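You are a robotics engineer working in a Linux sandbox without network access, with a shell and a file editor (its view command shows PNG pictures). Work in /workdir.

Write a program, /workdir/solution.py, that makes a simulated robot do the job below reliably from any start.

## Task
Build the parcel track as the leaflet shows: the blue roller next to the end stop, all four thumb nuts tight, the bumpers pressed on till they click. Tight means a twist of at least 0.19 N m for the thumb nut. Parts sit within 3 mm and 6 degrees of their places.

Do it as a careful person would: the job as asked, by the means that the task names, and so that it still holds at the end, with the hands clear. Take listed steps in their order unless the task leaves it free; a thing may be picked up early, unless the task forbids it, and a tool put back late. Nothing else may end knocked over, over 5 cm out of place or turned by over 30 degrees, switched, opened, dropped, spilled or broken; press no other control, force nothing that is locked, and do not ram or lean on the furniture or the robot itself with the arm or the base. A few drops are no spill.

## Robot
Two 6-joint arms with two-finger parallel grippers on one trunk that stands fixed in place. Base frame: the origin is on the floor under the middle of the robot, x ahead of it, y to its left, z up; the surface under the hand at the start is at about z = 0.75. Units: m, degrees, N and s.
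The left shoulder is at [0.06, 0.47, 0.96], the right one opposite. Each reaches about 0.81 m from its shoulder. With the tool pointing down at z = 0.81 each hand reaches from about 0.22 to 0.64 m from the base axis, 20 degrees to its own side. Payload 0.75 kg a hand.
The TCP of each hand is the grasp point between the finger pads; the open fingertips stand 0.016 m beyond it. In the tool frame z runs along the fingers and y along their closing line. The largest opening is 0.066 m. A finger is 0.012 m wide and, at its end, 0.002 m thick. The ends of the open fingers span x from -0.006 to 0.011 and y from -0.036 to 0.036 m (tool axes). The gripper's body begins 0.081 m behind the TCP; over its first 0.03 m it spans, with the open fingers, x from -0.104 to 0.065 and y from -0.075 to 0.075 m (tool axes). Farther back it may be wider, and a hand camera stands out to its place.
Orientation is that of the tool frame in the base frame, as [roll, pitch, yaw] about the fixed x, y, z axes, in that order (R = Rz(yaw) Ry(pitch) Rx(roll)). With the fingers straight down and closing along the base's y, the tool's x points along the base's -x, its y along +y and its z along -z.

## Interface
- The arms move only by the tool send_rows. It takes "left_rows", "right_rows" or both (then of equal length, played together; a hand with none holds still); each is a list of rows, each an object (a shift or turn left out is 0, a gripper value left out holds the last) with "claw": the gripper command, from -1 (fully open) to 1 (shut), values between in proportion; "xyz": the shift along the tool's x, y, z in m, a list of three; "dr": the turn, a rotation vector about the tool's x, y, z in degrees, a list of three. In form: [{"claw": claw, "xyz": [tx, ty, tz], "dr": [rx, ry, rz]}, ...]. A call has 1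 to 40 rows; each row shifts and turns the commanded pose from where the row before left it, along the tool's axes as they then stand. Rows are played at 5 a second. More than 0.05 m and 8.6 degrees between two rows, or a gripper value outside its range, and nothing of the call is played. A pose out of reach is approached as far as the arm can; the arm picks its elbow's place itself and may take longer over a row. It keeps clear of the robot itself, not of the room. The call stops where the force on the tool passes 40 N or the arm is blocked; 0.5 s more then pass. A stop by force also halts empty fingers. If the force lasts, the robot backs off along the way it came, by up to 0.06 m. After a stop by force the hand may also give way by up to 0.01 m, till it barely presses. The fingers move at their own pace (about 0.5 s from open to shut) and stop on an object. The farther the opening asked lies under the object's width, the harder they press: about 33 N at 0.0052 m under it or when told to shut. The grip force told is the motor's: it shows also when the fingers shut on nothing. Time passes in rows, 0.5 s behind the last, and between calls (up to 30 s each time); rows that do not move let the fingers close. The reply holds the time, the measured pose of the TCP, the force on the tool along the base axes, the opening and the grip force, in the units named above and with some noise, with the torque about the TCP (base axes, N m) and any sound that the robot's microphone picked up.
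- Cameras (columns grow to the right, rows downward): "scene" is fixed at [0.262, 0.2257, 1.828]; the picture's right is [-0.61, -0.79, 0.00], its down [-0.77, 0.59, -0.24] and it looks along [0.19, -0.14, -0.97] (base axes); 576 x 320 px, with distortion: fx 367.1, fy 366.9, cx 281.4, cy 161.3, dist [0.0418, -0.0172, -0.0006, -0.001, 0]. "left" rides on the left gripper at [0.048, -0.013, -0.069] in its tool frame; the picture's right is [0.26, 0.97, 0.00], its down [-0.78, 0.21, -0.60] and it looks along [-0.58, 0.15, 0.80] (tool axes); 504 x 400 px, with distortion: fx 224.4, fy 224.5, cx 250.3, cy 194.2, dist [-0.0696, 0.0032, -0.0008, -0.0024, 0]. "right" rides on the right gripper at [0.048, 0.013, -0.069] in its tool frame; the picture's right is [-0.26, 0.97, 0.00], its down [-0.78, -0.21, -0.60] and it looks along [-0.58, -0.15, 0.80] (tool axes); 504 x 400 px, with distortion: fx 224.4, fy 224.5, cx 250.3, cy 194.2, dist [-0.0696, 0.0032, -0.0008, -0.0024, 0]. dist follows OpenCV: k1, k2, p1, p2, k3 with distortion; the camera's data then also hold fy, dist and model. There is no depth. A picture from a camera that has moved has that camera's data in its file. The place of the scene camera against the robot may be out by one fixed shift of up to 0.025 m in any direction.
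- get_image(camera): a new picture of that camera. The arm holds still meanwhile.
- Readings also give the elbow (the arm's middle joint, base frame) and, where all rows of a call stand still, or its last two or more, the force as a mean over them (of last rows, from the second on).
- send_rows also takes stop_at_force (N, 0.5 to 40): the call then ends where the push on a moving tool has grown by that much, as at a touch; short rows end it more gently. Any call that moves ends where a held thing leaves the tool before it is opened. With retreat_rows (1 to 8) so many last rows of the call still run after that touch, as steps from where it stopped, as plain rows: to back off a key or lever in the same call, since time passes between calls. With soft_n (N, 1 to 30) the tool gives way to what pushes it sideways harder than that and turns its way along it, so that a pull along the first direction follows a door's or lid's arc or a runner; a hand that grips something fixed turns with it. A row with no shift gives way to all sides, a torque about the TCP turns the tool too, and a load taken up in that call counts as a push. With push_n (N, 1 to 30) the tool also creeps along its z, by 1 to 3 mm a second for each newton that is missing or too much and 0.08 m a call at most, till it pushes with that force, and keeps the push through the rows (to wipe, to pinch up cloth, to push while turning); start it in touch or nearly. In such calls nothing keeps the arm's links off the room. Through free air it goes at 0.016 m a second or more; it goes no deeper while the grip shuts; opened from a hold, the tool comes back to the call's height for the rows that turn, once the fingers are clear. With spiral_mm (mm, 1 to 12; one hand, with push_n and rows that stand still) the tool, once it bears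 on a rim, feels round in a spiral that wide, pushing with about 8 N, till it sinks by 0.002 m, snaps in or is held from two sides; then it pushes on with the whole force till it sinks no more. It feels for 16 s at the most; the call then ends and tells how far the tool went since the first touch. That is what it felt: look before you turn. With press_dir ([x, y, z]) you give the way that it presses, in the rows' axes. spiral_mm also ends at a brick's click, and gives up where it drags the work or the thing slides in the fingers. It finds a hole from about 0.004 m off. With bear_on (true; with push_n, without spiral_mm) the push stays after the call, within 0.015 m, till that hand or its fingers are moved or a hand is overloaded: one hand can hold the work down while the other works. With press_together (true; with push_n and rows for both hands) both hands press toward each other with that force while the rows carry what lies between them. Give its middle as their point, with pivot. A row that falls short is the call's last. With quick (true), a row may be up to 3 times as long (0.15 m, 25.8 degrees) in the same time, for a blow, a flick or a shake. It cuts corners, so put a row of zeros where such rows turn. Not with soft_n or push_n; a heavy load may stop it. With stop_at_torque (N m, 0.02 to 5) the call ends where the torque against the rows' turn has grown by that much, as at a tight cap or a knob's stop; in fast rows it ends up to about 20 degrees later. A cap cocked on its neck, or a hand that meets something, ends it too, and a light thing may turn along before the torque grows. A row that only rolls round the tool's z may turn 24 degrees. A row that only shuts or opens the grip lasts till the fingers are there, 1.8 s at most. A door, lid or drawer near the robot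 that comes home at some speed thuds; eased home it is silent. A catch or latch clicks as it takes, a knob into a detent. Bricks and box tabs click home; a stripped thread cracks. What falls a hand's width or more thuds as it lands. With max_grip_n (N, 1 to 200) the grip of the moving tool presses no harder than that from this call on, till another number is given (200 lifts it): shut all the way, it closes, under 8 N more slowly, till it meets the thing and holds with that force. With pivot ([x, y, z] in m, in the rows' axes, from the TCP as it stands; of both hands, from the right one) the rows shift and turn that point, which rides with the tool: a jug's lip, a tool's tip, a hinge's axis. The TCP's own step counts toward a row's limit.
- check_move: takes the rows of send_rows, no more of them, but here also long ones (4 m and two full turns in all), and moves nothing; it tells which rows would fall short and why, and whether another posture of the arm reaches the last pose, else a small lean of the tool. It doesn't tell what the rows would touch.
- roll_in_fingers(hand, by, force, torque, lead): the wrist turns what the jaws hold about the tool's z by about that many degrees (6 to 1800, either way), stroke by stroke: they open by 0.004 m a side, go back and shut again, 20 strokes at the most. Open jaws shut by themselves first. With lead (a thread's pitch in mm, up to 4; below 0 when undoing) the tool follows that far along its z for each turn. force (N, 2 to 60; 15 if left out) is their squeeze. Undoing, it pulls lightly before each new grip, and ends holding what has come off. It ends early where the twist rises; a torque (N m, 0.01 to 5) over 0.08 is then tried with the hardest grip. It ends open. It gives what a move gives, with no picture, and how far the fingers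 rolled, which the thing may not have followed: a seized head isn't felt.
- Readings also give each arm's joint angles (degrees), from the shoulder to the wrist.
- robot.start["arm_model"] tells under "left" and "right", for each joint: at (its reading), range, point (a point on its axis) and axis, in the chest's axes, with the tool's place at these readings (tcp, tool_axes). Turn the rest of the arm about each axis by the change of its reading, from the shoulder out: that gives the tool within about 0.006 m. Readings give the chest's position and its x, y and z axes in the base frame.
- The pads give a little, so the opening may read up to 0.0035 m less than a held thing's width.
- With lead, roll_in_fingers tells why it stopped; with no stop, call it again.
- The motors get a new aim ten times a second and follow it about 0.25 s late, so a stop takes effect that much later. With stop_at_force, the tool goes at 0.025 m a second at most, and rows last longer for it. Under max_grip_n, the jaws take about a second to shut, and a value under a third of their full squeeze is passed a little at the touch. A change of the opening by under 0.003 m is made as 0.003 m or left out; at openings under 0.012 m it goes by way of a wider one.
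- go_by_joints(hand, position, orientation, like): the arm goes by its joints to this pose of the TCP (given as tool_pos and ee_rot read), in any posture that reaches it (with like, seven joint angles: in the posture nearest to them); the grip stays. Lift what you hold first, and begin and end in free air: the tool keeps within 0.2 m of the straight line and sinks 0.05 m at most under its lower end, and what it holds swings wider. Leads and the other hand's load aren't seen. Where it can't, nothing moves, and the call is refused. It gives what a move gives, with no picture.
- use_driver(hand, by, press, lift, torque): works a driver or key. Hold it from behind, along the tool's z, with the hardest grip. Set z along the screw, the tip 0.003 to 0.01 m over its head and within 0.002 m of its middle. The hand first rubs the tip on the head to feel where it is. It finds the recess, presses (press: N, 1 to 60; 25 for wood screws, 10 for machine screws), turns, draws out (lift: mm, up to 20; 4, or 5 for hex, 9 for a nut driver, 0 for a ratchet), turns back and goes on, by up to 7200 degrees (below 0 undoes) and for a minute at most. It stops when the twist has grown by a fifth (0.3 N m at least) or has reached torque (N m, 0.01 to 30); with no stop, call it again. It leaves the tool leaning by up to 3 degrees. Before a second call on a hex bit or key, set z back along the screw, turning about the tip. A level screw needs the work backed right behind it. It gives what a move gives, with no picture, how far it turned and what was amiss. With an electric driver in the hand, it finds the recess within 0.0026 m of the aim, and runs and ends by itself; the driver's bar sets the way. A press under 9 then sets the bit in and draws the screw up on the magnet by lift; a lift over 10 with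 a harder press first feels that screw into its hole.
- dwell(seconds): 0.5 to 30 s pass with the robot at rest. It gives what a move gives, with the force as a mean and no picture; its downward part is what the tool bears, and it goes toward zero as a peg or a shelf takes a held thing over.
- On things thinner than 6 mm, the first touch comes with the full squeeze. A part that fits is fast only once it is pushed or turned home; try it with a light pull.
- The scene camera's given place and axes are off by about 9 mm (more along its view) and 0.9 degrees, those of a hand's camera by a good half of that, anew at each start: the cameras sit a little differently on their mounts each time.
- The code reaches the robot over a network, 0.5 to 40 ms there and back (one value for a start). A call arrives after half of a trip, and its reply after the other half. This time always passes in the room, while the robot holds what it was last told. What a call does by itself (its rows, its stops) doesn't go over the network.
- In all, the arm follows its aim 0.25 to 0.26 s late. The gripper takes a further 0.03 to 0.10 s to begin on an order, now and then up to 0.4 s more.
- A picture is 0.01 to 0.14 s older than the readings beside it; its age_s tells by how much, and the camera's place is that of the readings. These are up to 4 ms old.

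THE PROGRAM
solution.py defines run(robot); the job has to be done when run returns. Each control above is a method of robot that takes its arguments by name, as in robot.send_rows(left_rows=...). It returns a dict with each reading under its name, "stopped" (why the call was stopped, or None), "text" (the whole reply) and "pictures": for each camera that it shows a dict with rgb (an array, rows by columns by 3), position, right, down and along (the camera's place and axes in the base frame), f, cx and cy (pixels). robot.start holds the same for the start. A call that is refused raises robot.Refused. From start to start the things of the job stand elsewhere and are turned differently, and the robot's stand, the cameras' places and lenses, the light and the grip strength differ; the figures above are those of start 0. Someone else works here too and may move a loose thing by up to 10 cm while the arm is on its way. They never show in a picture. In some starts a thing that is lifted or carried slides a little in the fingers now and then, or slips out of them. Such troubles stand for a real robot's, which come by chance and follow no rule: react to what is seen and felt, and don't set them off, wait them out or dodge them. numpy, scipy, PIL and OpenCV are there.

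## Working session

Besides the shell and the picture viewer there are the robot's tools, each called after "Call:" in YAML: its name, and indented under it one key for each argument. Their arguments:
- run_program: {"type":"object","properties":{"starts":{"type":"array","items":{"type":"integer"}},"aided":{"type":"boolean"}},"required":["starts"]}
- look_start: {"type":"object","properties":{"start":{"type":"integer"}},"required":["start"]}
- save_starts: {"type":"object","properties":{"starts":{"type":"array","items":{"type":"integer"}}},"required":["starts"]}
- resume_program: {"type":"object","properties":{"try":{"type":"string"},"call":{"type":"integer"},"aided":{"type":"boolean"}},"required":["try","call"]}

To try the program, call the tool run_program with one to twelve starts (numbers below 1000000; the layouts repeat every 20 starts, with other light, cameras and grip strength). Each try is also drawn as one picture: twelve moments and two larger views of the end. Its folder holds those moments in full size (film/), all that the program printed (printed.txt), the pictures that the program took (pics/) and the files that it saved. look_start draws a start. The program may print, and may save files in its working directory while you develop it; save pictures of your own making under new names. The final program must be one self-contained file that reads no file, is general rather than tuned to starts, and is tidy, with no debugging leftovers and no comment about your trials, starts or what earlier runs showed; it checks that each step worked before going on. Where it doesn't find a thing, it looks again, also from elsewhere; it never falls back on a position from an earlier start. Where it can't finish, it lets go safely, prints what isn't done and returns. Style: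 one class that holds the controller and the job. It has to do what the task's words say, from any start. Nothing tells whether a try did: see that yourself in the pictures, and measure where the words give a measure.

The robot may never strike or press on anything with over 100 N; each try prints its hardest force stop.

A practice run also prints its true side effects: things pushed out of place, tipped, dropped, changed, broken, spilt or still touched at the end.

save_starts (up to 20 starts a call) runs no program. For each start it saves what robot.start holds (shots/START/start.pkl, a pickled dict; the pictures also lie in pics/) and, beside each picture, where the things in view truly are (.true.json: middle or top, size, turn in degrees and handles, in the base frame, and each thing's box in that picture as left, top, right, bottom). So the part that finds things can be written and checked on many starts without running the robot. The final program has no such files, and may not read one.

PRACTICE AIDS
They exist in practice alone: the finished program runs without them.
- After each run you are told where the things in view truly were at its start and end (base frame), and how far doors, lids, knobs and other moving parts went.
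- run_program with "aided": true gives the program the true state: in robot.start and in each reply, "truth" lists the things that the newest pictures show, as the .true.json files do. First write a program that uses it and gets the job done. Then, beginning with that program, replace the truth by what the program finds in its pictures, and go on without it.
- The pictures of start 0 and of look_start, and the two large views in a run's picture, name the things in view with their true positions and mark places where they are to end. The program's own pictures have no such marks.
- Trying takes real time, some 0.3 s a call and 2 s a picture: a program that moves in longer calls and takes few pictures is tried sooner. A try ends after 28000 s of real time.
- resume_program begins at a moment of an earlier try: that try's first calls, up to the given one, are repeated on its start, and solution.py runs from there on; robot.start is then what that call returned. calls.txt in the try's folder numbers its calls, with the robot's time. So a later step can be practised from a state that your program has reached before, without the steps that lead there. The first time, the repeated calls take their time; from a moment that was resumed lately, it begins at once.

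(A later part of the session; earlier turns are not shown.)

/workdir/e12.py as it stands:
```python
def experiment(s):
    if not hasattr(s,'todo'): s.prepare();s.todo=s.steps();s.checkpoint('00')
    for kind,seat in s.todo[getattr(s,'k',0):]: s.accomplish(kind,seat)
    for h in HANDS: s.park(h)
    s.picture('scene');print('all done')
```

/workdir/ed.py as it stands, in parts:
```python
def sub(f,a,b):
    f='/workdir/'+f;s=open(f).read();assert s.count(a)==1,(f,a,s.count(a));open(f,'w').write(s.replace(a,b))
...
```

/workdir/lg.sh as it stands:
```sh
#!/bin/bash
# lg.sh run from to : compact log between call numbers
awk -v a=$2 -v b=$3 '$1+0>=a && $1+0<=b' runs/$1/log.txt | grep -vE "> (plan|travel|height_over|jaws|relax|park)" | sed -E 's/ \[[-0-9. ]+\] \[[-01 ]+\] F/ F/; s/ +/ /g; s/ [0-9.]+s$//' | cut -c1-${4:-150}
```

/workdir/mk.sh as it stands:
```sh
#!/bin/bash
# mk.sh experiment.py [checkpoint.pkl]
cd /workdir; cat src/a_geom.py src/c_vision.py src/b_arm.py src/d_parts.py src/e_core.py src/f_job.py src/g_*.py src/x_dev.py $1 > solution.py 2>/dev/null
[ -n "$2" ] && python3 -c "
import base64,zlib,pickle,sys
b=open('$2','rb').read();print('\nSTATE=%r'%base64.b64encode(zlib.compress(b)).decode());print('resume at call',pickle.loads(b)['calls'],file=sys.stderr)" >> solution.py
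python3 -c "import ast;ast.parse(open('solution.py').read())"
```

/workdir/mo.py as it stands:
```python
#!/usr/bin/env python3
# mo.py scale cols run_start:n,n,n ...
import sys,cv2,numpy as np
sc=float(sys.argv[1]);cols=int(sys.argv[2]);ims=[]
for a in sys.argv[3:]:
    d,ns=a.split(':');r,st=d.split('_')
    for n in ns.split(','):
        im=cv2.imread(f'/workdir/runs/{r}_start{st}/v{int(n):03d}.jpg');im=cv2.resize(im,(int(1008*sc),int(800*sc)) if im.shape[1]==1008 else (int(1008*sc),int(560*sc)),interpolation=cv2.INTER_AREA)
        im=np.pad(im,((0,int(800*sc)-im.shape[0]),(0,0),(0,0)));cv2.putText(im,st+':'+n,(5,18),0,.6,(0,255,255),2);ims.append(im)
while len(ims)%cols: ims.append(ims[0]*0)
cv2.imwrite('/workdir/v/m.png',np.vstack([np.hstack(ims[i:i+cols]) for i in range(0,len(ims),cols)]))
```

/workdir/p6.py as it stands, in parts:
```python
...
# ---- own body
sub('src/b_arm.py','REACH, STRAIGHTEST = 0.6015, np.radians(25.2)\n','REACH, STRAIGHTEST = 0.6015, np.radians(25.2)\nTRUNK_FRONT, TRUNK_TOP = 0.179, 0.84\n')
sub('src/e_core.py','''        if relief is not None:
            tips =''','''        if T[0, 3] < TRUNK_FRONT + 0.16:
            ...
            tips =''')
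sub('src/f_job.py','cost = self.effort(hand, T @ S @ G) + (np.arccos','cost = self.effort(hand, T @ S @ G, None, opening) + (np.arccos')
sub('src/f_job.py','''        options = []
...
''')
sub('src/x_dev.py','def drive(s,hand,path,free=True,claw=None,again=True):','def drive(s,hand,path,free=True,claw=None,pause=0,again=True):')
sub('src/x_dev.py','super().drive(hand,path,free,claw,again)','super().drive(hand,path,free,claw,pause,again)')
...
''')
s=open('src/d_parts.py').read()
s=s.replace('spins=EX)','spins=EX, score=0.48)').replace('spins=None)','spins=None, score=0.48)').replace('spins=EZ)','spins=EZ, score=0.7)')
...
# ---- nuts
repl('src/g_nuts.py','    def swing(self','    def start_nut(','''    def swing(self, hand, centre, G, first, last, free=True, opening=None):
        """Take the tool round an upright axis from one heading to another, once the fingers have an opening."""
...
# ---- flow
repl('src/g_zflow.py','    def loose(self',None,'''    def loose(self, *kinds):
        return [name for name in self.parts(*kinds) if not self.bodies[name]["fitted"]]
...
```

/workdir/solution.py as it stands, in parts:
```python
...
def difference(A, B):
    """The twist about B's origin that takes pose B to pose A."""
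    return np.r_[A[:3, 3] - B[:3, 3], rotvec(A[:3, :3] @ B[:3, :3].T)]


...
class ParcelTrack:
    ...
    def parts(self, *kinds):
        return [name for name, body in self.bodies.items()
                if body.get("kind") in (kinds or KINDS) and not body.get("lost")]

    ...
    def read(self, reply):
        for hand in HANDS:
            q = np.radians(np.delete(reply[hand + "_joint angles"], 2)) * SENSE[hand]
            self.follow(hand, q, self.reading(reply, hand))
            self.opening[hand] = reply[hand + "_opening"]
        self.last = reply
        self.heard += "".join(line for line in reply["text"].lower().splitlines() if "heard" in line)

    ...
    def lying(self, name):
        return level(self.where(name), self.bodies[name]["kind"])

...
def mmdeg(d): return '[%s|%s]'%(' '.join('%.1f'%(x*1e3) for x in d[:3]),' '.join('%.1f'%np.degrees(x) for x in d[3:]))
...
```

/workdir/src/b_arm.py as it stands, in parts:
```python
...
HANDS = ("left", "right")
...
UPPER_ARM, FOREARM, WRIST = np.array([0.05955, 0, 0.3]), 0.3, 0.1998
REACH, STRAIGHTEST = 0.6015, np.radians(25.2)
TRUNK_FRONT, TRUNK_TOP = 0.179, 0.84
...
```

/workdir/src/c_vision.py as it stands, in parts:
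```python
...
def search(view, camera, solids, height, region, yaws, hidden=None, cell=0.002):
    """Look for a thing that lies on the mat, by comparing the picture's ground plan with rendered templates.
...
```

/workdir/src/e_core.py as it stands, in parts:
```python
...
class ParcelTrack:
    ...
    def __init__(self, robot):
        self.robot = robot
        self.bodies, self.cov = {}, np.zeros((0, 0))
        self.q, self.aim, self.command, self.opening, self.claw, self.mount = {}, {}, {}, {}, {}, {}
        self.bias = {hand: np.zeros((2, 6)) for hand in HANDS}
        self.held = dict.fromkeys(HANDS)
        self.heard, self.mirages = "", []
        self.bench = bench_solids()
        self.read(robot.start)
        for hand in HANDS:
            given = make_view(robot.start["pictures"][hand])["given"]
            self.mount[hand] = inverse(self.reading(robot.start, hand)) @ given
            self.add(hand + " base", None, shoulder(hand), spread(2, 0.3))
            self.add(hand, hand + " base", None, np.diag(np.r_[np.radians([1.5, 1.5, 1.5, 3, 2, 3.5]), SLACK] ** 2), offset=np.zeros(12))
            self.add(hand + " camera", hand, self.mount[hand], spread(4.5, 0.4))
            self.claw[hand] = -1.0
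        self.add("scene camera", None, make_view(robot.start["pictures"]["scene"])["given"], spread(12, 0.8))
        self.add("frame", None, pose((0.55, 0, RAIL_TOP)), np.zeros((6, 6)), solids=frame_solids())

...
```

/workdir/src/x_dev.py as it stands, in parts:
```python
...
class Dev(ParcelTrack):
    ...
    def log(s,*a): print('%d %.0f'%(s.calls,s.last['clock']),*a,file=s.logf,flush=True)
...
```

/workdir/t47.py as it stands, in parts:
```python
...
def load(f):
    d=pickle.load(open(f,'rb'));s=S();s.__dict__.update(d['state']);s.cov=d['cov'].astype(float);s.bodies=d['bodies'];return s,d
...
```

```bash
cd /workdir && ./lg.sh 021_start45 850 866 130 | grep -vE "drive|frame ok" | tail -32; ./lg.sh 021_start48 634 678 130 | grep -E "press|op |snap|height|bumper [12] (ok|NO)" | tail -32
```

```text
850 1864 v154 l bumper 1 ok 0.76 81 [0.9 -0.4 -0.2|-1.4 -2.3 -0.0] far 1.6 [ 2.7 -0. 0.7]
853 1867 v155 l bumper 1 ok 0.70 77 [-0.1 0.0 -0.0|-0.2 -0.3 -0.0] far 0.7 [3.4 0.3 0.2]
855 1869 v156 l bumper 1 ok 0.72 71 [-0.1 0.0 -0.0|-0.3 -0.6 -0.0] far 0.4 [2.6 0.2 0.1]
855 1869 height_over 16.4
859 1873 v157 l bumper 1 ok 0.77 79 [-0.0 0.1 0.1|0.4 0.6 -0.0] far 0.6 [2.7 0.4 1.1]
859 1873 height_over 9.3
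859 1873 > press left 10
860 1875 op 0.026 24.3 F [19.3, -8.1, 7.8] [-0.09, -0.01, -0.02] at [0.6848 0.1972 0.829 ]
860 1875 > press left 16
861 1877 op 0.026 23.7 F [9.1, -4.2, 14.3] [-0.3, -0.38, 0.05] at [0.6846 0.1973 0.8279]
861 1877 > press left 21
862 1878 op 0.026 24.6 F [13.9, -6.0, 18.2] [-0.35, -0.36, 0.05] at [0.684 0.1977 0.8274]
862 1878 > press left 26
863 1880 op 0.0257 24.0 F [19.8, -9.3, 24.3] [-0.14, -0.42, -0.03] at [0.681 0.1993 0.8236]
863 1880 > press left 30
864 1880 TEXT send_rows ['stops so far: 1, the hardest at 40 N', 'stopped in row 3 (left hand): the force on the tool passed its l
864 1881 BELIEVE left [-0.1 -4.5 -3.6 -0.1 -2.5 0.7]
864 1881 FAIL 15 bumper the left arm was stopped: stopped in row 3 (left hand): the force on the tool passed its limit at 40 N (th
864 1881 Traceback (most recent call last):
864 1881 left offset [ 0.82 -0.15 0.38 -2.58 -1.1 -0.06 0.03 -0.02 -0.02 0.38 0.04 0.2 ] base [-0.0 1.2 0.4|-0.2 -0.1 0.0] mount [
864 1881 right offset [-0.11 0.32 -0.2 0.24 -0.43 2.12 0. 0. 0. 0.01 -0. 0.01] base [0.2 -1.2 1.4|0.1 0.0 -0.0] mount [-3.5 -1.4 6
864 1881 frame [611.8 11.6 803.9|0.0 -0.0 -0.2]
637 1523 > press left 10
638 1524 op 0.0269 30.9 F [14.2, -7.9, 7.4] [-0.1, 0.0, 0.01] at [0.5831 0.1462 0.8293]
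638 1524 > press left 16
639 1526 op 0.0258 30.8 F [10.2, -5.2, 14.8] [-0.31, -0.2, 0.05] at [0.5821 0.1479 0.8261]
639 1526 > press left 21
640 1528 op 0.0258 30.7 F [12.7, -9.2, 21.6] [-0.28, -0.05, 0.07] at [0.5819 0.1478 0.8259]
640 1528 > press left 26
641 1528 TEXT send_rows ['heard: snap'] None
641 1529 op 0.0258 30.5 F [19.5, -12.1, 23.8] [-0.31, 0.08, -0.02] at [0.5818 0.148 0.8247]
642 1530 op 0.0258 31.0 F [-2.3, 1.8, -7.1] [-0.07, -0.18, -0.01] at [0.5814 0.1479 0.8252]
643 1532 op 0.0391 0.1 F [8.6, -3.9, -0.7] [0.12, 0.12, -0.03] at [0.5818 0.1474 0.8254]
645 1534 v141 l bumper 1 ok 0.88 85 [-0.1 0.6 0.4|0.1 -0.2 0.0] far 0.7 [-2.1 -0.4 0.3]
648 1545 v142 r bumper 2 ok 0.98 86 [1.2 1.2 -0.5|0.1 -0.2 0.1] far 1.5 [-1.9 -1.8 -0. ]
652 1551 op 0.0262 31.0 F [-0.9, 0.7, 3.9] [-0.03, 0.15, 0.01] at [ 0.5637 -0.3605 0.7785]
655 1562 v143 r bumper 2 ok 0.75 78 [-0.1 -0.4 0.1|-0.4 -0.1 0.0] far 0.4 [-2.2 -0.2 -1.8]
657 1566 op 0.0258 31.2 F [1.6, 0.3, -1.8] [-0.08, 0.02, 0.02] at [0.2823 0.0409 0.7767]
658 1567 op 0.0391 0.0 F [4.1, 8.6, -1.3] [-0.2, 0.03, 0.05] at [0.2828 0.042 0.7769]
660 1570 v144 r bumper 2 ok 1.00 60 [-0.3 1.0 -1.9|0.3 -0.4 0.1] far 1.3 [-2. -0.4 -1.6]
663 1584 v145 l bumper 2 ok 0.98 86 [-0.0 -1.3 0.3|0.0 0.1 0.0] far 1.2 [-2. -1.2 -1.4]
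667 1590 op 0.0265 30.9 F [5.1, -8.2, -0.4] [0.14, 0.09, 0.02] at [0.2835 0.0372 0.7763]
670 1595 v146 l bumper 2 ok 0.84 95 [-0.4 0.5 1.2|1.5 0.2 -0.0] far 1.5 [-1.8 -0.4 0.6]
672 1597 v147 l bumper 2 ok 0.79 93 [-0.0 -0.0 0.1|0.2 -0.1 0.0] far 0.5 [-2.7 -0.8 -0.4]
674 1599 v148 l bumper 2 ok 0.74 81 [0.0 -0.0 0.2|0.7 0.3 -0.0] far 0.6 [-2. -0.9 0.7]
674 1599 height_over 12.8
674 1599 > press left 10
675 1601 op 0.0265 31.3 F [6.8, -4.3, 5.1] [-0.01, 0.07, 0.02] at [0.4324 0.1431 0.8292]
675 1601 > press left 16
676 1603 op 0.0258 31.0 F [4.3, -3.9, 14.5] [-0.05, -0.11, 0.0] at [0.4319 0.1442 0.8237]
676 1603 > press left 21
677 1603 TEXT send_rows ['heard: snap'] None
677 1604 op 0.0258 31.0 F [6.2, -6.5, 23.6] [0.19, 0.09, -0.01] at [0.4322 0.1439 0.8226]
678 1605 op 0.0258 30.9 F [-0.3, -0.9, -1.2] [0.11, -0.15, 0.04] at [0.4321 0.1439 0.8228]
```

```bash
cd /workdir && ./lg.sh 021_start47 25 40 200 | tail -22; grep -E "plan" runs/021_start47/log.txt | tail -14 | cut -c1-150; ./lg.sh 021_start52 172 176 160; ./mo.py 0.6 2 021_52:48,49
```

```text
36 75 v016 s bumper 2 ok 1.00 25 [-0.4 0.6 -0.3|0.0 -0.0 0.0] far 0.1 [ 6.6 0.7 -0. ]
36 75 v016 s nut 1 ok 0.87 34 [-1.7 0.2 -0.1|0.0 -0.0 -0.0] far 0.2 [ 5.3 0.7 -0. ]
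36 75 v016 s nut 2 ok 0.73 24 [0.6 -0.6 -0.1|0.0 -0.0 0.0] far 0.1 [ 4.9 -0.1 -0. ]
36 75 v016 s nut 3 ok 0.88 30 [-0.7 0.2 0.1|-0.0 -0.0 -0.0] far 0.1 [5.2 0.2 0. ]
36 75 v016 s nut 4 ok 0.86 31 [-1.7 -0.6 -0.1|0.0 -0.0 -0.0] far 0.3 [ 5.7 -0.1 -0. ]
36 75 plan 0.0 grasp [2. 0. 9.] tool z [-0. -0. -1.] q [-44. 51. 59. 3. 71. -39.]
36 75 plan 0.1 grasp [1. 0. 9.] tool z [ 0.17 0. -0.98] q [-50. 53. 55. 11. 66. -48.]
36 75 plan 0.4 grasp [1. 0. 9.] tool z [ 0.17 -0.2 -0.96] q [-50. 54. 54. 2. 57. -46.]
36 75 plan 0.9 grasp [-1. 0. 9.] tool z [ 0.34 -0.26 -0.9 ] q [-55. 56. 52. 12. 48. -58.]
36 75 plan 1.8 grasp [-13. 0. 9.] tool z [ 0.34 -0.38 -0.86] q [-57. 59. 47. 8. 44. -59.]
36 75 plan 3.8 grasp [-25. 0. 9.] tool z [ 0.34 -0.5 -0.8 ] q [-59. 65. 39. 5. 40. -61.]
36 75 CHECKPOINT 00
36 75 STEP 1 steel [ 0. -0.046 -0.008] 0
36 75 > fit_long steel 1
36 75 > fetch steel 1
36 75 plan 1.0 grasp [-25. 0. 9.] tool z [ 0.34 0. -0.94] q [ 52. 41. 80. -25. 49. 71.]
36 75 plan 2.2 grasp [-25. 0. 9.] tool z [ 0.34 -0.38 -0.86] q [-58. 57. 51. 9. 42. -61.]
36 75 FAIL 1 steel neither hand can bring steel 1 to its place ['fit_long', 'fetch']
36 75 Traceback (most recent call last):
36 75 left offset [ 1.52 -0.16 0.24 -2.85 -0.67 -3.49 0. 0. -0.01 0. -0.01 -0.01] base [-0.3 2.3 -1.1|0.1 -0.1 0.1] mount [-7.3 0.4 -5.7|-0.1 -0.4 -0.1]
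36 75 right offset [-1.25 0.04 -0.38 3.95 -0.67 -6.92 -0. 0. -0. 0. -0. -0. ] base [0.6 -2.0 -0.5|0.1 0.0 -0.0] mount [-0.3 -2.3 -2.6|-0.2 -0.8 0.1]
36 75 frame [466.4 -37.0 804.0|-0.0 0.0 0.1]
36 75 > plan left steel 1
36 75   plan 0.9 grasp [-1.  0.  9.] tool z [ 0.34 -0.26 -0.9 ] q [-55.  56.  52.  12.  48. -58.]
36 75 > plan left steel 1
36 75   plan 1.8 grasp [-13.   0.   9.] tool z [ 0.34 -0.38 -0.86] q [-57.  59.  47.   8.  44. -59.]
36 75 > plan left steel 1
36 75   plan 3.8 grasp [-25.   0.   9.] tool z [ 0.34 -0.5  -0.8 ] q [-59.  65.  39.   5.  40. -61.]
36 75 > plan left steel 1
36 75 > plan right steel 1
36 75 > plan left steel 1
36 75 > plan right steel 1
36 75   plan 1.0 grasp [-25.   0.   9.] tool z [ 0.34  0.   -0.94] q [ 52.  41.  80. -25.  49.  71.]
36 75 > plan right steel 1
36 75 > plan left steel 1
36 75   plan 2.2 grasp [-25.   0.   9.] tool z [ 0.34 -0.38 -0.86] q [-58.  57.  51.   9.  42. -61.]
172 323 v047 l frame ok 0.75 306 [0.5 -0.2 0.3|-0.1 -0.1 -0.0] far 0.4
172 323 v047 l steel 6 ok 0.78 135 [0.7 -0.6 0.0|0.0 -0.3 0.1] far 1.0 [0.7 1.5 0.3]
172 323 DONE steel 6 {'centre': [0.462, 0.051, 0.796], 'yaw': -90.0, 'tilt': 90, 'foot_top_z': [0.782, 0.81]}
172 323 CHECKPOINT 05
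172 323 STEP 6 steel [ 0. 0.138 -0.008] 0
172 323 > fit_long steel 5
172 323 > fetch steel 5
172 323 plan 1.4 grasp [2. 0. 9.] tool z [ 0.21 -0. -0.98] q [-20. 40. 85. 1. 44. 69.]
172 323 > pick left steel 5
172 323 > seize left steel 5
173 328 drive l 14 [1.7 1.2 3.3|0.0 -0.1 0.2] F [8.4, -3.7, -3.6]
174 328 v048 l frame ok 0.44 108 [-0.0 -0.5 0.8|-0.1 0.1 0.1] far 0.6
174 328 v048 l steel 5 NO 0.33 72 [11.0 -1.8 -0.6|-0.1 -0.0 -0.9] far 1.7 [ 3.9 -0.1 0. ]
175 328 v049 l frame ok 0.41 110 [-0.0 0.0 0.1|-0.0 -0.0 -0.0] far 0.2
175 328 v049 l steel 5 NO 0.39 71 [-0.4 0.1 -0.1|0.0 0.0 -0.5] far 0.3 [ 3.9 -0.1 0. ]
175 328 FAIL 6 steel steel 5 is not where it was ['fit_long', 'fetch', 'pick', 'seize']
175 328 Traceback (most recent call last):
175 328 left offset [-1.83 0.39 -0.52 4.87 -0.48 -4.75 0. 0.02 -0.03 0.16 0.01 -0.01] base [-0.2 0.5 -0.1|0.4 -0.3 -0.1] mount [5.3 2.6 -6.5|-0.3 0.2 0.3]
175 328 right offset [-0.99 0.28 -0.35 2.34 1.63 1.8 0. -0. -0. 0.01 0.01 -0. ] base [1.5 0.1 0.3|-0.0 -0.1 -0.0] mount [-4.6 1.6 -1.1|-0.4 -0.4 0.2]
175 328 frame [461.5 -39.0 804.2|0.0 0.0 -0.2]
```

View /workdir/v/m.png

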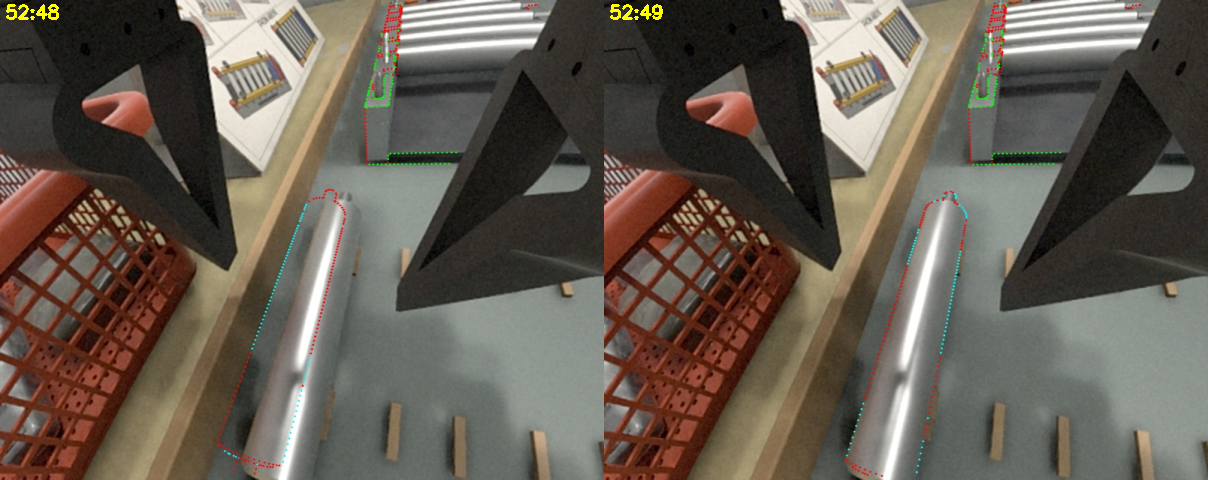

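```bash
cd /workdir && ./mk.sh e12.py && cat > t50.py <<'E'
import sys,pickle
exec(open('/workdir/solution.py').read())
class S(ParcelTrack):
    def __init__(s): pass
def ck(f):
    s=S();s.__dict__.update(pickle.load(open(f,'rb')));return s
if __name__=='__main__':
    s=ck('runs/021_start47/ck_00.pkl')
    for n in s.parts(): print(n,mmdeg(difference(s.lying(n),np.eye(4))))
    print([ (t['name'],t['centre']) for t in s.truth if 'roller' in t['name']])
E
python3 t50.py; ./mo.py 1 1 021_47:16
```

```text
stop 1 [408.1 -431.8 789.0|0.0 0.0 1.0]
guide 1 [327.9 -47.3 765.0|0.0 0.0 90.1]
guide 2 [239.0 -67.6 765.0|0.0 0.0 97.2]
blue 1 [350.3 295.8 771.0|0.0 0.0 90.2]
steel 1 [189.8 230.9 771.0|0.0 0.0 90.0]
steel 2 [247.3 295.9 771.0|0.0 0.0 90.0]
steel 3 [402.3 298.4 771.0|0.0 0.0 90.0]
steel 4 [299.8 295.9 771.0|0.0 0.0 90.0]
steel 5 [452.3 298.4 771.0|0.0 0.0 90.0]
steel 6 [552.3 298.4 771.0|0.0 0.0 90.0]
bumper 1 [522.9 -298.8 769.0|0.0 0.0 0.0]
bumper 2 [521.9 -361.2 769.0|0.0 0.0 0.0]
nut 1 [435.4 -299.2 767.0|0.0 0.0 0.0]
nut 2 [360.1 -300.0 767.0|0.0 0.0 0.0]
nut 3 [326.3 -381.8 767.0|0.0 0.0 0.0]
nut 4 [437.7 -385.1 767.0|0.0 0.0 0.0]
[('steel roller', [0.449, 0.295, 0.771]), ('steel roller', [0.245, 0.295, 0.771]), ('steel roller', [0.5, 0.295, 0.771]), ('steel roller', [0.296, 0.295, 0.771]), ('steel roller', [0.551, 0.295, 0.771]), ('steel roller', [0.398, 0.295, 0.771]), ('brake roller', [0.347, 0.295, 0.771])]
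```

View /workdir/v/m.png

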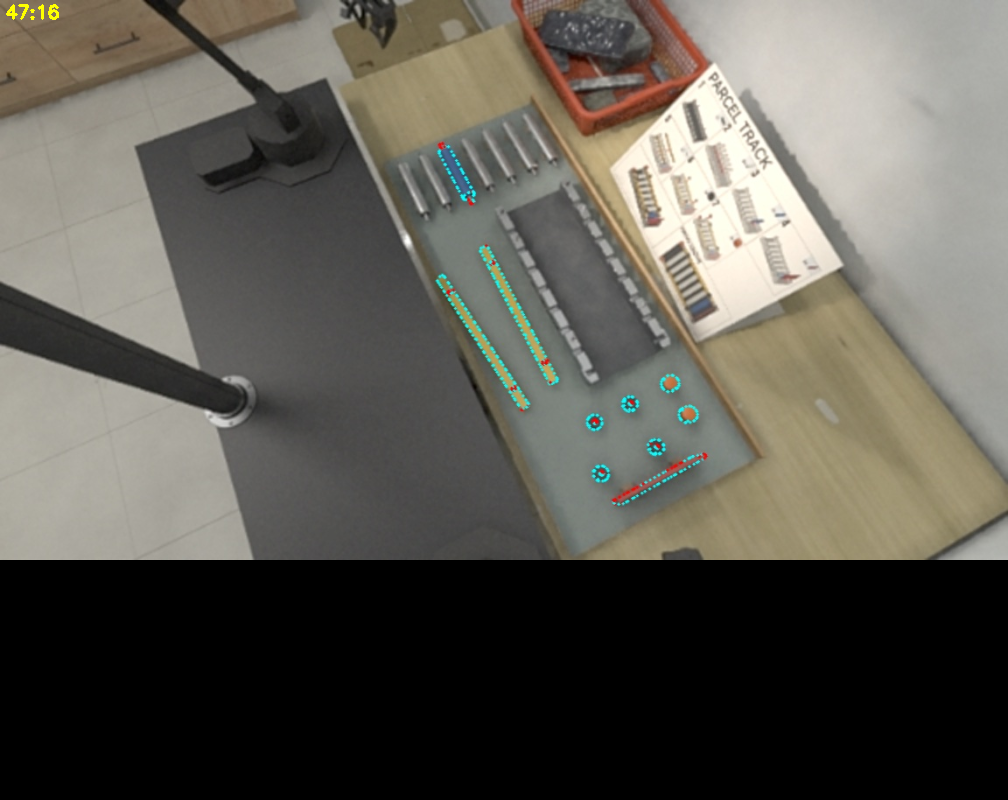

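```bash
cd /workdir && python3 - <<'E'
import glob,re,collections
S=collections.defaultdict(list)
for f in sorted(glob.glob('runs/02[01]_start*/log.txt'))+sorted(glob.glob('runs/019_start*/log.txt')):
    ctx=None
    for l in open(f):
        w=l.split()
        if len(w)>3 and w[2]=='>' and w[3] in('seize','pick','line_up','confirm','hand_over','set_down','screw','learn_arm','spot'): ctx=w[3].replace('pick','seize')
        m=re.search(r'v\d+ ([lrs]) (\w+)( \d)? (ok|NO) ([\d.]+) (\d+)',l)
        if m and ctx: S[ctx,m[2]].append(float(m[5]))
import numpy as np
for k,v in sorted(S.items()): print(k,len(v),np.round(np.percentile(v,[0,2,10,50,90]),2))
E
```

```text
('confirm', 'blue') 15 [0.7  0.71 0.73 0.84 0.9 ]
('confirm', 'bumper') 2 [0.86 0.86 0.86 0.87 0.88]
('confirm', 'frame') 156 [0.15 0.38 0.5  0.69 0.8 ]
('confirm', 'guide') 17 [0.69 0.7  0.74 0.83 0.92]
('confirm', 'nut') 12 [0.62 0.63 0.67 0.76 0.89]
('confirm', 'steel') 98 [0.55 0.57 0.61 0.73 0.84]
('confirm', 'stop') 11 [0.76 0.76 0.77 0.89 0.95]
('hand_over', 'blue') 24 [0.49 0.5  0.56 0.65 0.75]
('hand_over', 'frame') 72 [0.   0.   0.29 0.55 0.64]
('hand_over', 'guide') 16 [0.63 0.64 0.68 0.81 0.88]
('hand_over', 'steel') 32 [0.42 0.43 0.5  0.63 0.74]
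('learn_arm', 'frame') 159 [0.52 0.58 0.62 0.72 0.79]
('line_up', 'blue') 57 [0.42 0.45 0.52 0.59 0.67]
('line_up', 'bumper') 17 [0.37 0.38 0.42 0.64 0.78]
('line_up', 'frame') 553 [0.26 0.39 0.47 0.66 0.8 ]
('line_up', 'guide') 99 [0.5  0.5  0.6  0.83 0.92]
('line_up', 'nut') 58 [0.55 0.55 0.57 0.69 0.73]
('line_up', 'steel') 283 [0.44 0.5  0.56 0.65 0.78]
('line_up', 'stop') 39 [0.73 0.76 0.81 0.88 0.95]
('screw', 'frame') 152 [0.32 0.34 0.38 0.58 0.77]
('seize', 'blue') 17 [0.15 0.15 0.17 0.62 0.71]
('seize', 'bumper') 8 [0.5  0.53 0.64 0.96 0.98]
('seize', 'frame') 194 [0.   0.31 0.44 0.56 0.66]
('seize', 'guide') 20 [0.81 0.83 0.87 0.96 0.99]
('seize', 'nut') 29 [0.   0.   0.32 0.87 0.97]
('seize', 'steel') 98 [0.32 0.33 0.47 0.6  0.7 ]
('seize', 'stop') 11 [0.52 0.56 0.73 0.86 0.92]
('set_down', 'bumper') 8 [0.39 0.44 0.64 0.8  0.99]
('set_down', 'frame') 23 [0.35 0.35 0.38 0.56 0.7 ]
('set_down', 'nut') 14 [0.59 0.6  0.66 0.76 0.85]
('spot', 'blue') 28 [0.24 0.24 0.25 0.69 0.78]
('spot', 'bumper') 58 [0.9  0.93 0.96 1.   1.  ]
('spot', 'guide') 56 [0.76 0.79 0.83 0.88 0.9 ]
('spot', 'nut') 114 [0.7  0.71 0.75 0.82 0.87]
('spot', 'stop') 28 [0.59 0.63 0.74 0.86 0.94]
```

```bash
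cd /workdir && grep -E "v[0-9]+ [lrs] (blue|nut|stop|bumper|steel) [0-9] NO" runs/019*/log.txt runs/02*/log.txt | cut -c6-130 | head -30
```

```text
019_start20/log.txt:1195 2241   v164 r bumper 1 NO 0.39 40 [0.3 -0.2 -0.9|-0.2 0.3 0.0] far 1.2  [ 0.1 -0.8  0.2] 0.2s
019_start20/log.txt:1213 2280   v168 l bumper 1 NO 0.37 40 [-0.1 -0.1 0.0|-0.0 -0.0 0.0] far 0.6  [-0.5  3.3  1.1] 0.1s
019_start27/log.txt:100 173   v029 l steel 1 NO 0.33 54 [1.3 -1.8 0.0|-0.0 0.0 0.5] far 0.3  [-206.5  -10.4    0. ] 0.2s
019_start27/log.txt:132 231   v037 l steel 1 NO 0.32 44 [0.8 0.0 0.0|-0.0 0.0 0.1] far 0.1  [-264.3  -11.1    0. ] 0.3s
019_start27/log.txt:207 340   v049 l steel 1 NO 0.37 46 [1.2 4.7 -0.0|0.0 -0.0 0.1] far 0.7  [-264.7  -11.4    0. ] 0.2s
019_start33/log.txt:219 420   v059 s blue 1 NO 0.25 25 [-1.5 2.1 -0.1|0.0 -0.0 0.6] far 0.4  [ -46.4 -286.2  -25. ] 0.1s
019_start33/log.txt:221 429   v060 r blue 1 NO 0.18 45 [10.6 14.0 0.0|-0.0 -0.0 0.2] far 2.4  [ -46.4 -286.2  -25. ] 0.4s
019_start33/log.txt:228 440   v061 s blue 1 NO 0.25 25 [-1.0 1.9 -0.1|0.0 0.0 0.8] far 0.4  [ -44.  -286.3  -25. ] 0.1s
019_start33/log.txt:230 449   v062 r blue 1 NO 0.18 44 [7.5 14.0 0.0|-0.0 0.0 0.3] far 2.2  [ -44.  -286.3  -25. ] 0.4s
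019_start33/log.txt:237 460   v063 s blue 1 NO 0.24 22 [-0.4 2.2 -0.1|0.0 0.0 0.8] far 0.4  [ -44.  -286.5  -25. ] 0.1s
019_start33/log.txt:239 469   v064 r blue 1 NO 0.15 39 [7.6 14.1 0.0|-0.0 0.0 0.2] far 2.3  [ -44.  -286.5  -25. ] 0.4s
019_start33/log.txt:246 480   v065 s blue 1 NO 0.24 23 [-2.2 1.8 -0.0|0.0 -0.0 0.7] far 0.4  [ -46.5 -286.5  -25. ] 0.1s
019_start33/log.txt:248 489   v066 r blue 1 NO 0.16 41 [10.7 13.9 0.0|-0.0 -0.0 0.1] far 2.5  [ -46.5 -286.5  -25. ] 0.4s
019_start33/log.txt:255 500   v067 s blue 1 NO 0.26 23 [-0.4 2.0 -0.0|0.0 0.0 0.5] far 0.3  [ -43.9 -286.6  -25. ] 0.1s
019_start33/log.txt:257 510   v068 r blue 1 NO 0.17 43 [8.1 14.2 0.0|-0.0 0.0 0.4] far 2.3  [ -43.9 -286.6  -25. ] 0.4s
019_start33/log.txt:264 520   v069 s blue 1 NO 0.28 27 [-4.6 1.9 -0.0|0.0 -0.0 0.4] far 0.7  [ -46.4 -286.6  -25. ] 0.1s
021_start42/log.txt:428 892   v097 r nut 1 NO 0.33 30 [0.8 0.7 -0.1|0.1 -0.1 0.0] far 1.1  [-4.1  0.7 -0. ] 0.2s
021_start42/log.txt:429 892   v098 r nut 1 NO 0.26 25 [1.0 0.7 -0.0|0.0 -0.0 0.0] far 1.3  [-4.1  0.7 -0. ] 0.2s
021_start52/log.txt:174 328   v048 l steel 5 NO 0.33 72 [11.0 -1.8 -0.6|-0.1 -0.0 -0.9] far 1.7  [ 3.9 -0.1  0. ] 0.3s
021_start52/log.txt:175 328   v049 l steel 5 NO 0.39 71 [-0.4 0.1 -0.1|0.0 0.0 -0.5] far 0.3  [ 3.9 -0.1  0. ] 0.3s
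021_start56/log.txt:453 986   v102 r nut 3 NO 0.00 0 [0.0 0.0 0.0|0.0 0.0 0.0] far 0.0  [-75.6  -0.2  -0. ] 0.2s
021_start56/log.txt:454 986   v103 r nut 3 NO 0.00 0 [0.0 0.0 0.0|0.0 0.0 0.0] far 0.0  [-75.6  -0.2  -0. ] 0.2s
```

```bash
cd /workdir && rm -rf src_bak3 && cp -r src src_bak3 && cat > p7.py <<'E'
from ed import *
C='src/e_core.py';J='src/f_job.py';N='src/g_nuts.py';Z='src/g_zflow.py';P='src/d_parts.py';B='src/b_arm.py';X='src/x_dev.py'
sub(B,'REACH, STRAIGHTEST = 0.6015, np.radians(25.2)','REACH, STRAIGHTEST, CROOK = 0.6015, np.radians(25.2), 11.2')
sub(P,'        self.held = dict.fromkeys(HANDS)\n        self.heard, self.mirages = "", []','        self.held, self.adrift = dict.fromkeys(HANDS), dict.fromkeys(HANDS, False)\n        self.heard, self.mirages, self.onlooker = "", [], None') if False else None
E
grep -n "self.held = dict" src/*.py; grep -n "def look" src/*.py; grep -n "class ParcelTrack" src/*.py; grep -n "def follow" src/*.py; cat fake.py | head -80
```

```text
src/e_core.py:22:        self.held = dict.fromkeys(HANDS)
src/e_core.py:173:    def look(self, eye, *names):
src/x_dev.py:71:    def look(s,eye,*names):
src/e_core.py:10:class ParcelTrack:
src/e_core.py:186:    def follow(self, hand, q, T):
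# offline smoke test: kinematic robot, start pictures
import pickle,os,sys
exec(open('/workdir/solution.py').read())
from dev2 import truth
class Fake:
    Refused=KeyboardInterrupt
    def __init__(s,n):
        s.start=pickle.load(open(f'/workdir/shots/{n}/start.pkl','rb'));s.d=dict(s.start);s.T={h:ParcelTrack.reading(s.start,h) for h in HANDS};s.t=0
    def rep(s):
        for h in HANDS:
            a=joints_for(inverse(shoulder(h))@s.T[h]);q=a+friction_band(a).mean(0);T=shoulder(h)@chain(q)[0]
            s.d[h+'_tool_pos']=T[:3,3];s.d[h+'_ee_rot']=Rotation.from_matrix(T[:3,:3]).as_euler('xyz',degrees=True);s.d[h+'_joint angles']=np.insert(np.degrees(q)*SENSE[h],2,0)
        s.d['clock']=s.t;return dict(s.d)
    def go_by_joints(s,hand,position,orientation,like): s.T[hand]=pose(position,Rotation.from_euler('xyz',orientation,degrees=True).as_matrix());return s.rep()
    def send_rows(s,**k):
        for h in HANDS:
            for r in k.get(h+'_rows',[]):
                assert np.linalg.norm(r['xyz'])<.05 and np.linalg.norm(r['dr'])<8.6
                s.T[h]=s.T[h]@pose(r['xyz'],Rotation.from_rotvec(r['dr'],degrees=True).as_matrix());s.d[h+'_opening']=.033*(1-r['claw']);s.t+=.2
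        s.t+=.5;return s.rep()
    def get_image(s,camera): return s.start
def setup(n,F=None):
    os.makedirs('/tmp/fk',exist_ok=True);os.chdir('/tmp/fk');s=Dev(Fake(n));th,F0=truth(n);F=F0 if F is None else np.r_[F,RAIL_TOP]
    for h in HANDS: s.jump(h,s.solve(h,s.home(h)))
    s.put('frame',None,pose(F),1,.1)
    for k,c,y in th: s.enter(k,pose(c+F-F0,turn(EZ,y+(0 if k=='guide' else 90))))
    return s
def stub(s):
    s.look=lambda *a:True;s.holds=lambda *a:True;s.prepare=lambda:None;s.height_over=lambda *a:0;s.picture=lambda e:None;s.checkpoint=lambda t:0
    g=s.glide
    def glide(h,T,*a,**k):
        if abs(T[2,3]-s.where(h)[2,3]-.005)>1e-9: g(h,T,*a,**k)
    s.glide=glide
    def press(*a): s.heard+='click'
    s.press=press;s.confirm=lambda h,n,seat:s.bodies[n].update(fitted=True)
    s.twist=lambda h:.4*any(s.bodies[n].get('turned',0)>2170 and np.linalg.norm(s.where(n)[:3,3]-s.where(h)[:3,3])<.04 for n in s.parts('nut'))
if __name__=='__main__':
  for n in sys.argv[1:]:
    s=setup(int(n));stub(s);s.logf=open('/tmp/fk/log%s.txt'%n,'w');s.survey=s.let_go=lambda *a:1/0
    t=time.time()
    try: s.todo=s.steps();experiment(s)
    except Exception as e:
        import traceback;print(traceback.format_exc()[-900:] if not isinstance(e,ZeroDivisionError) else 'failed step %d'%s.k)
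    print(n,'cpu %.0f'%(time.time()-t),'sim %.0f'%s.last['clock'],s.calls,flush=True)
```

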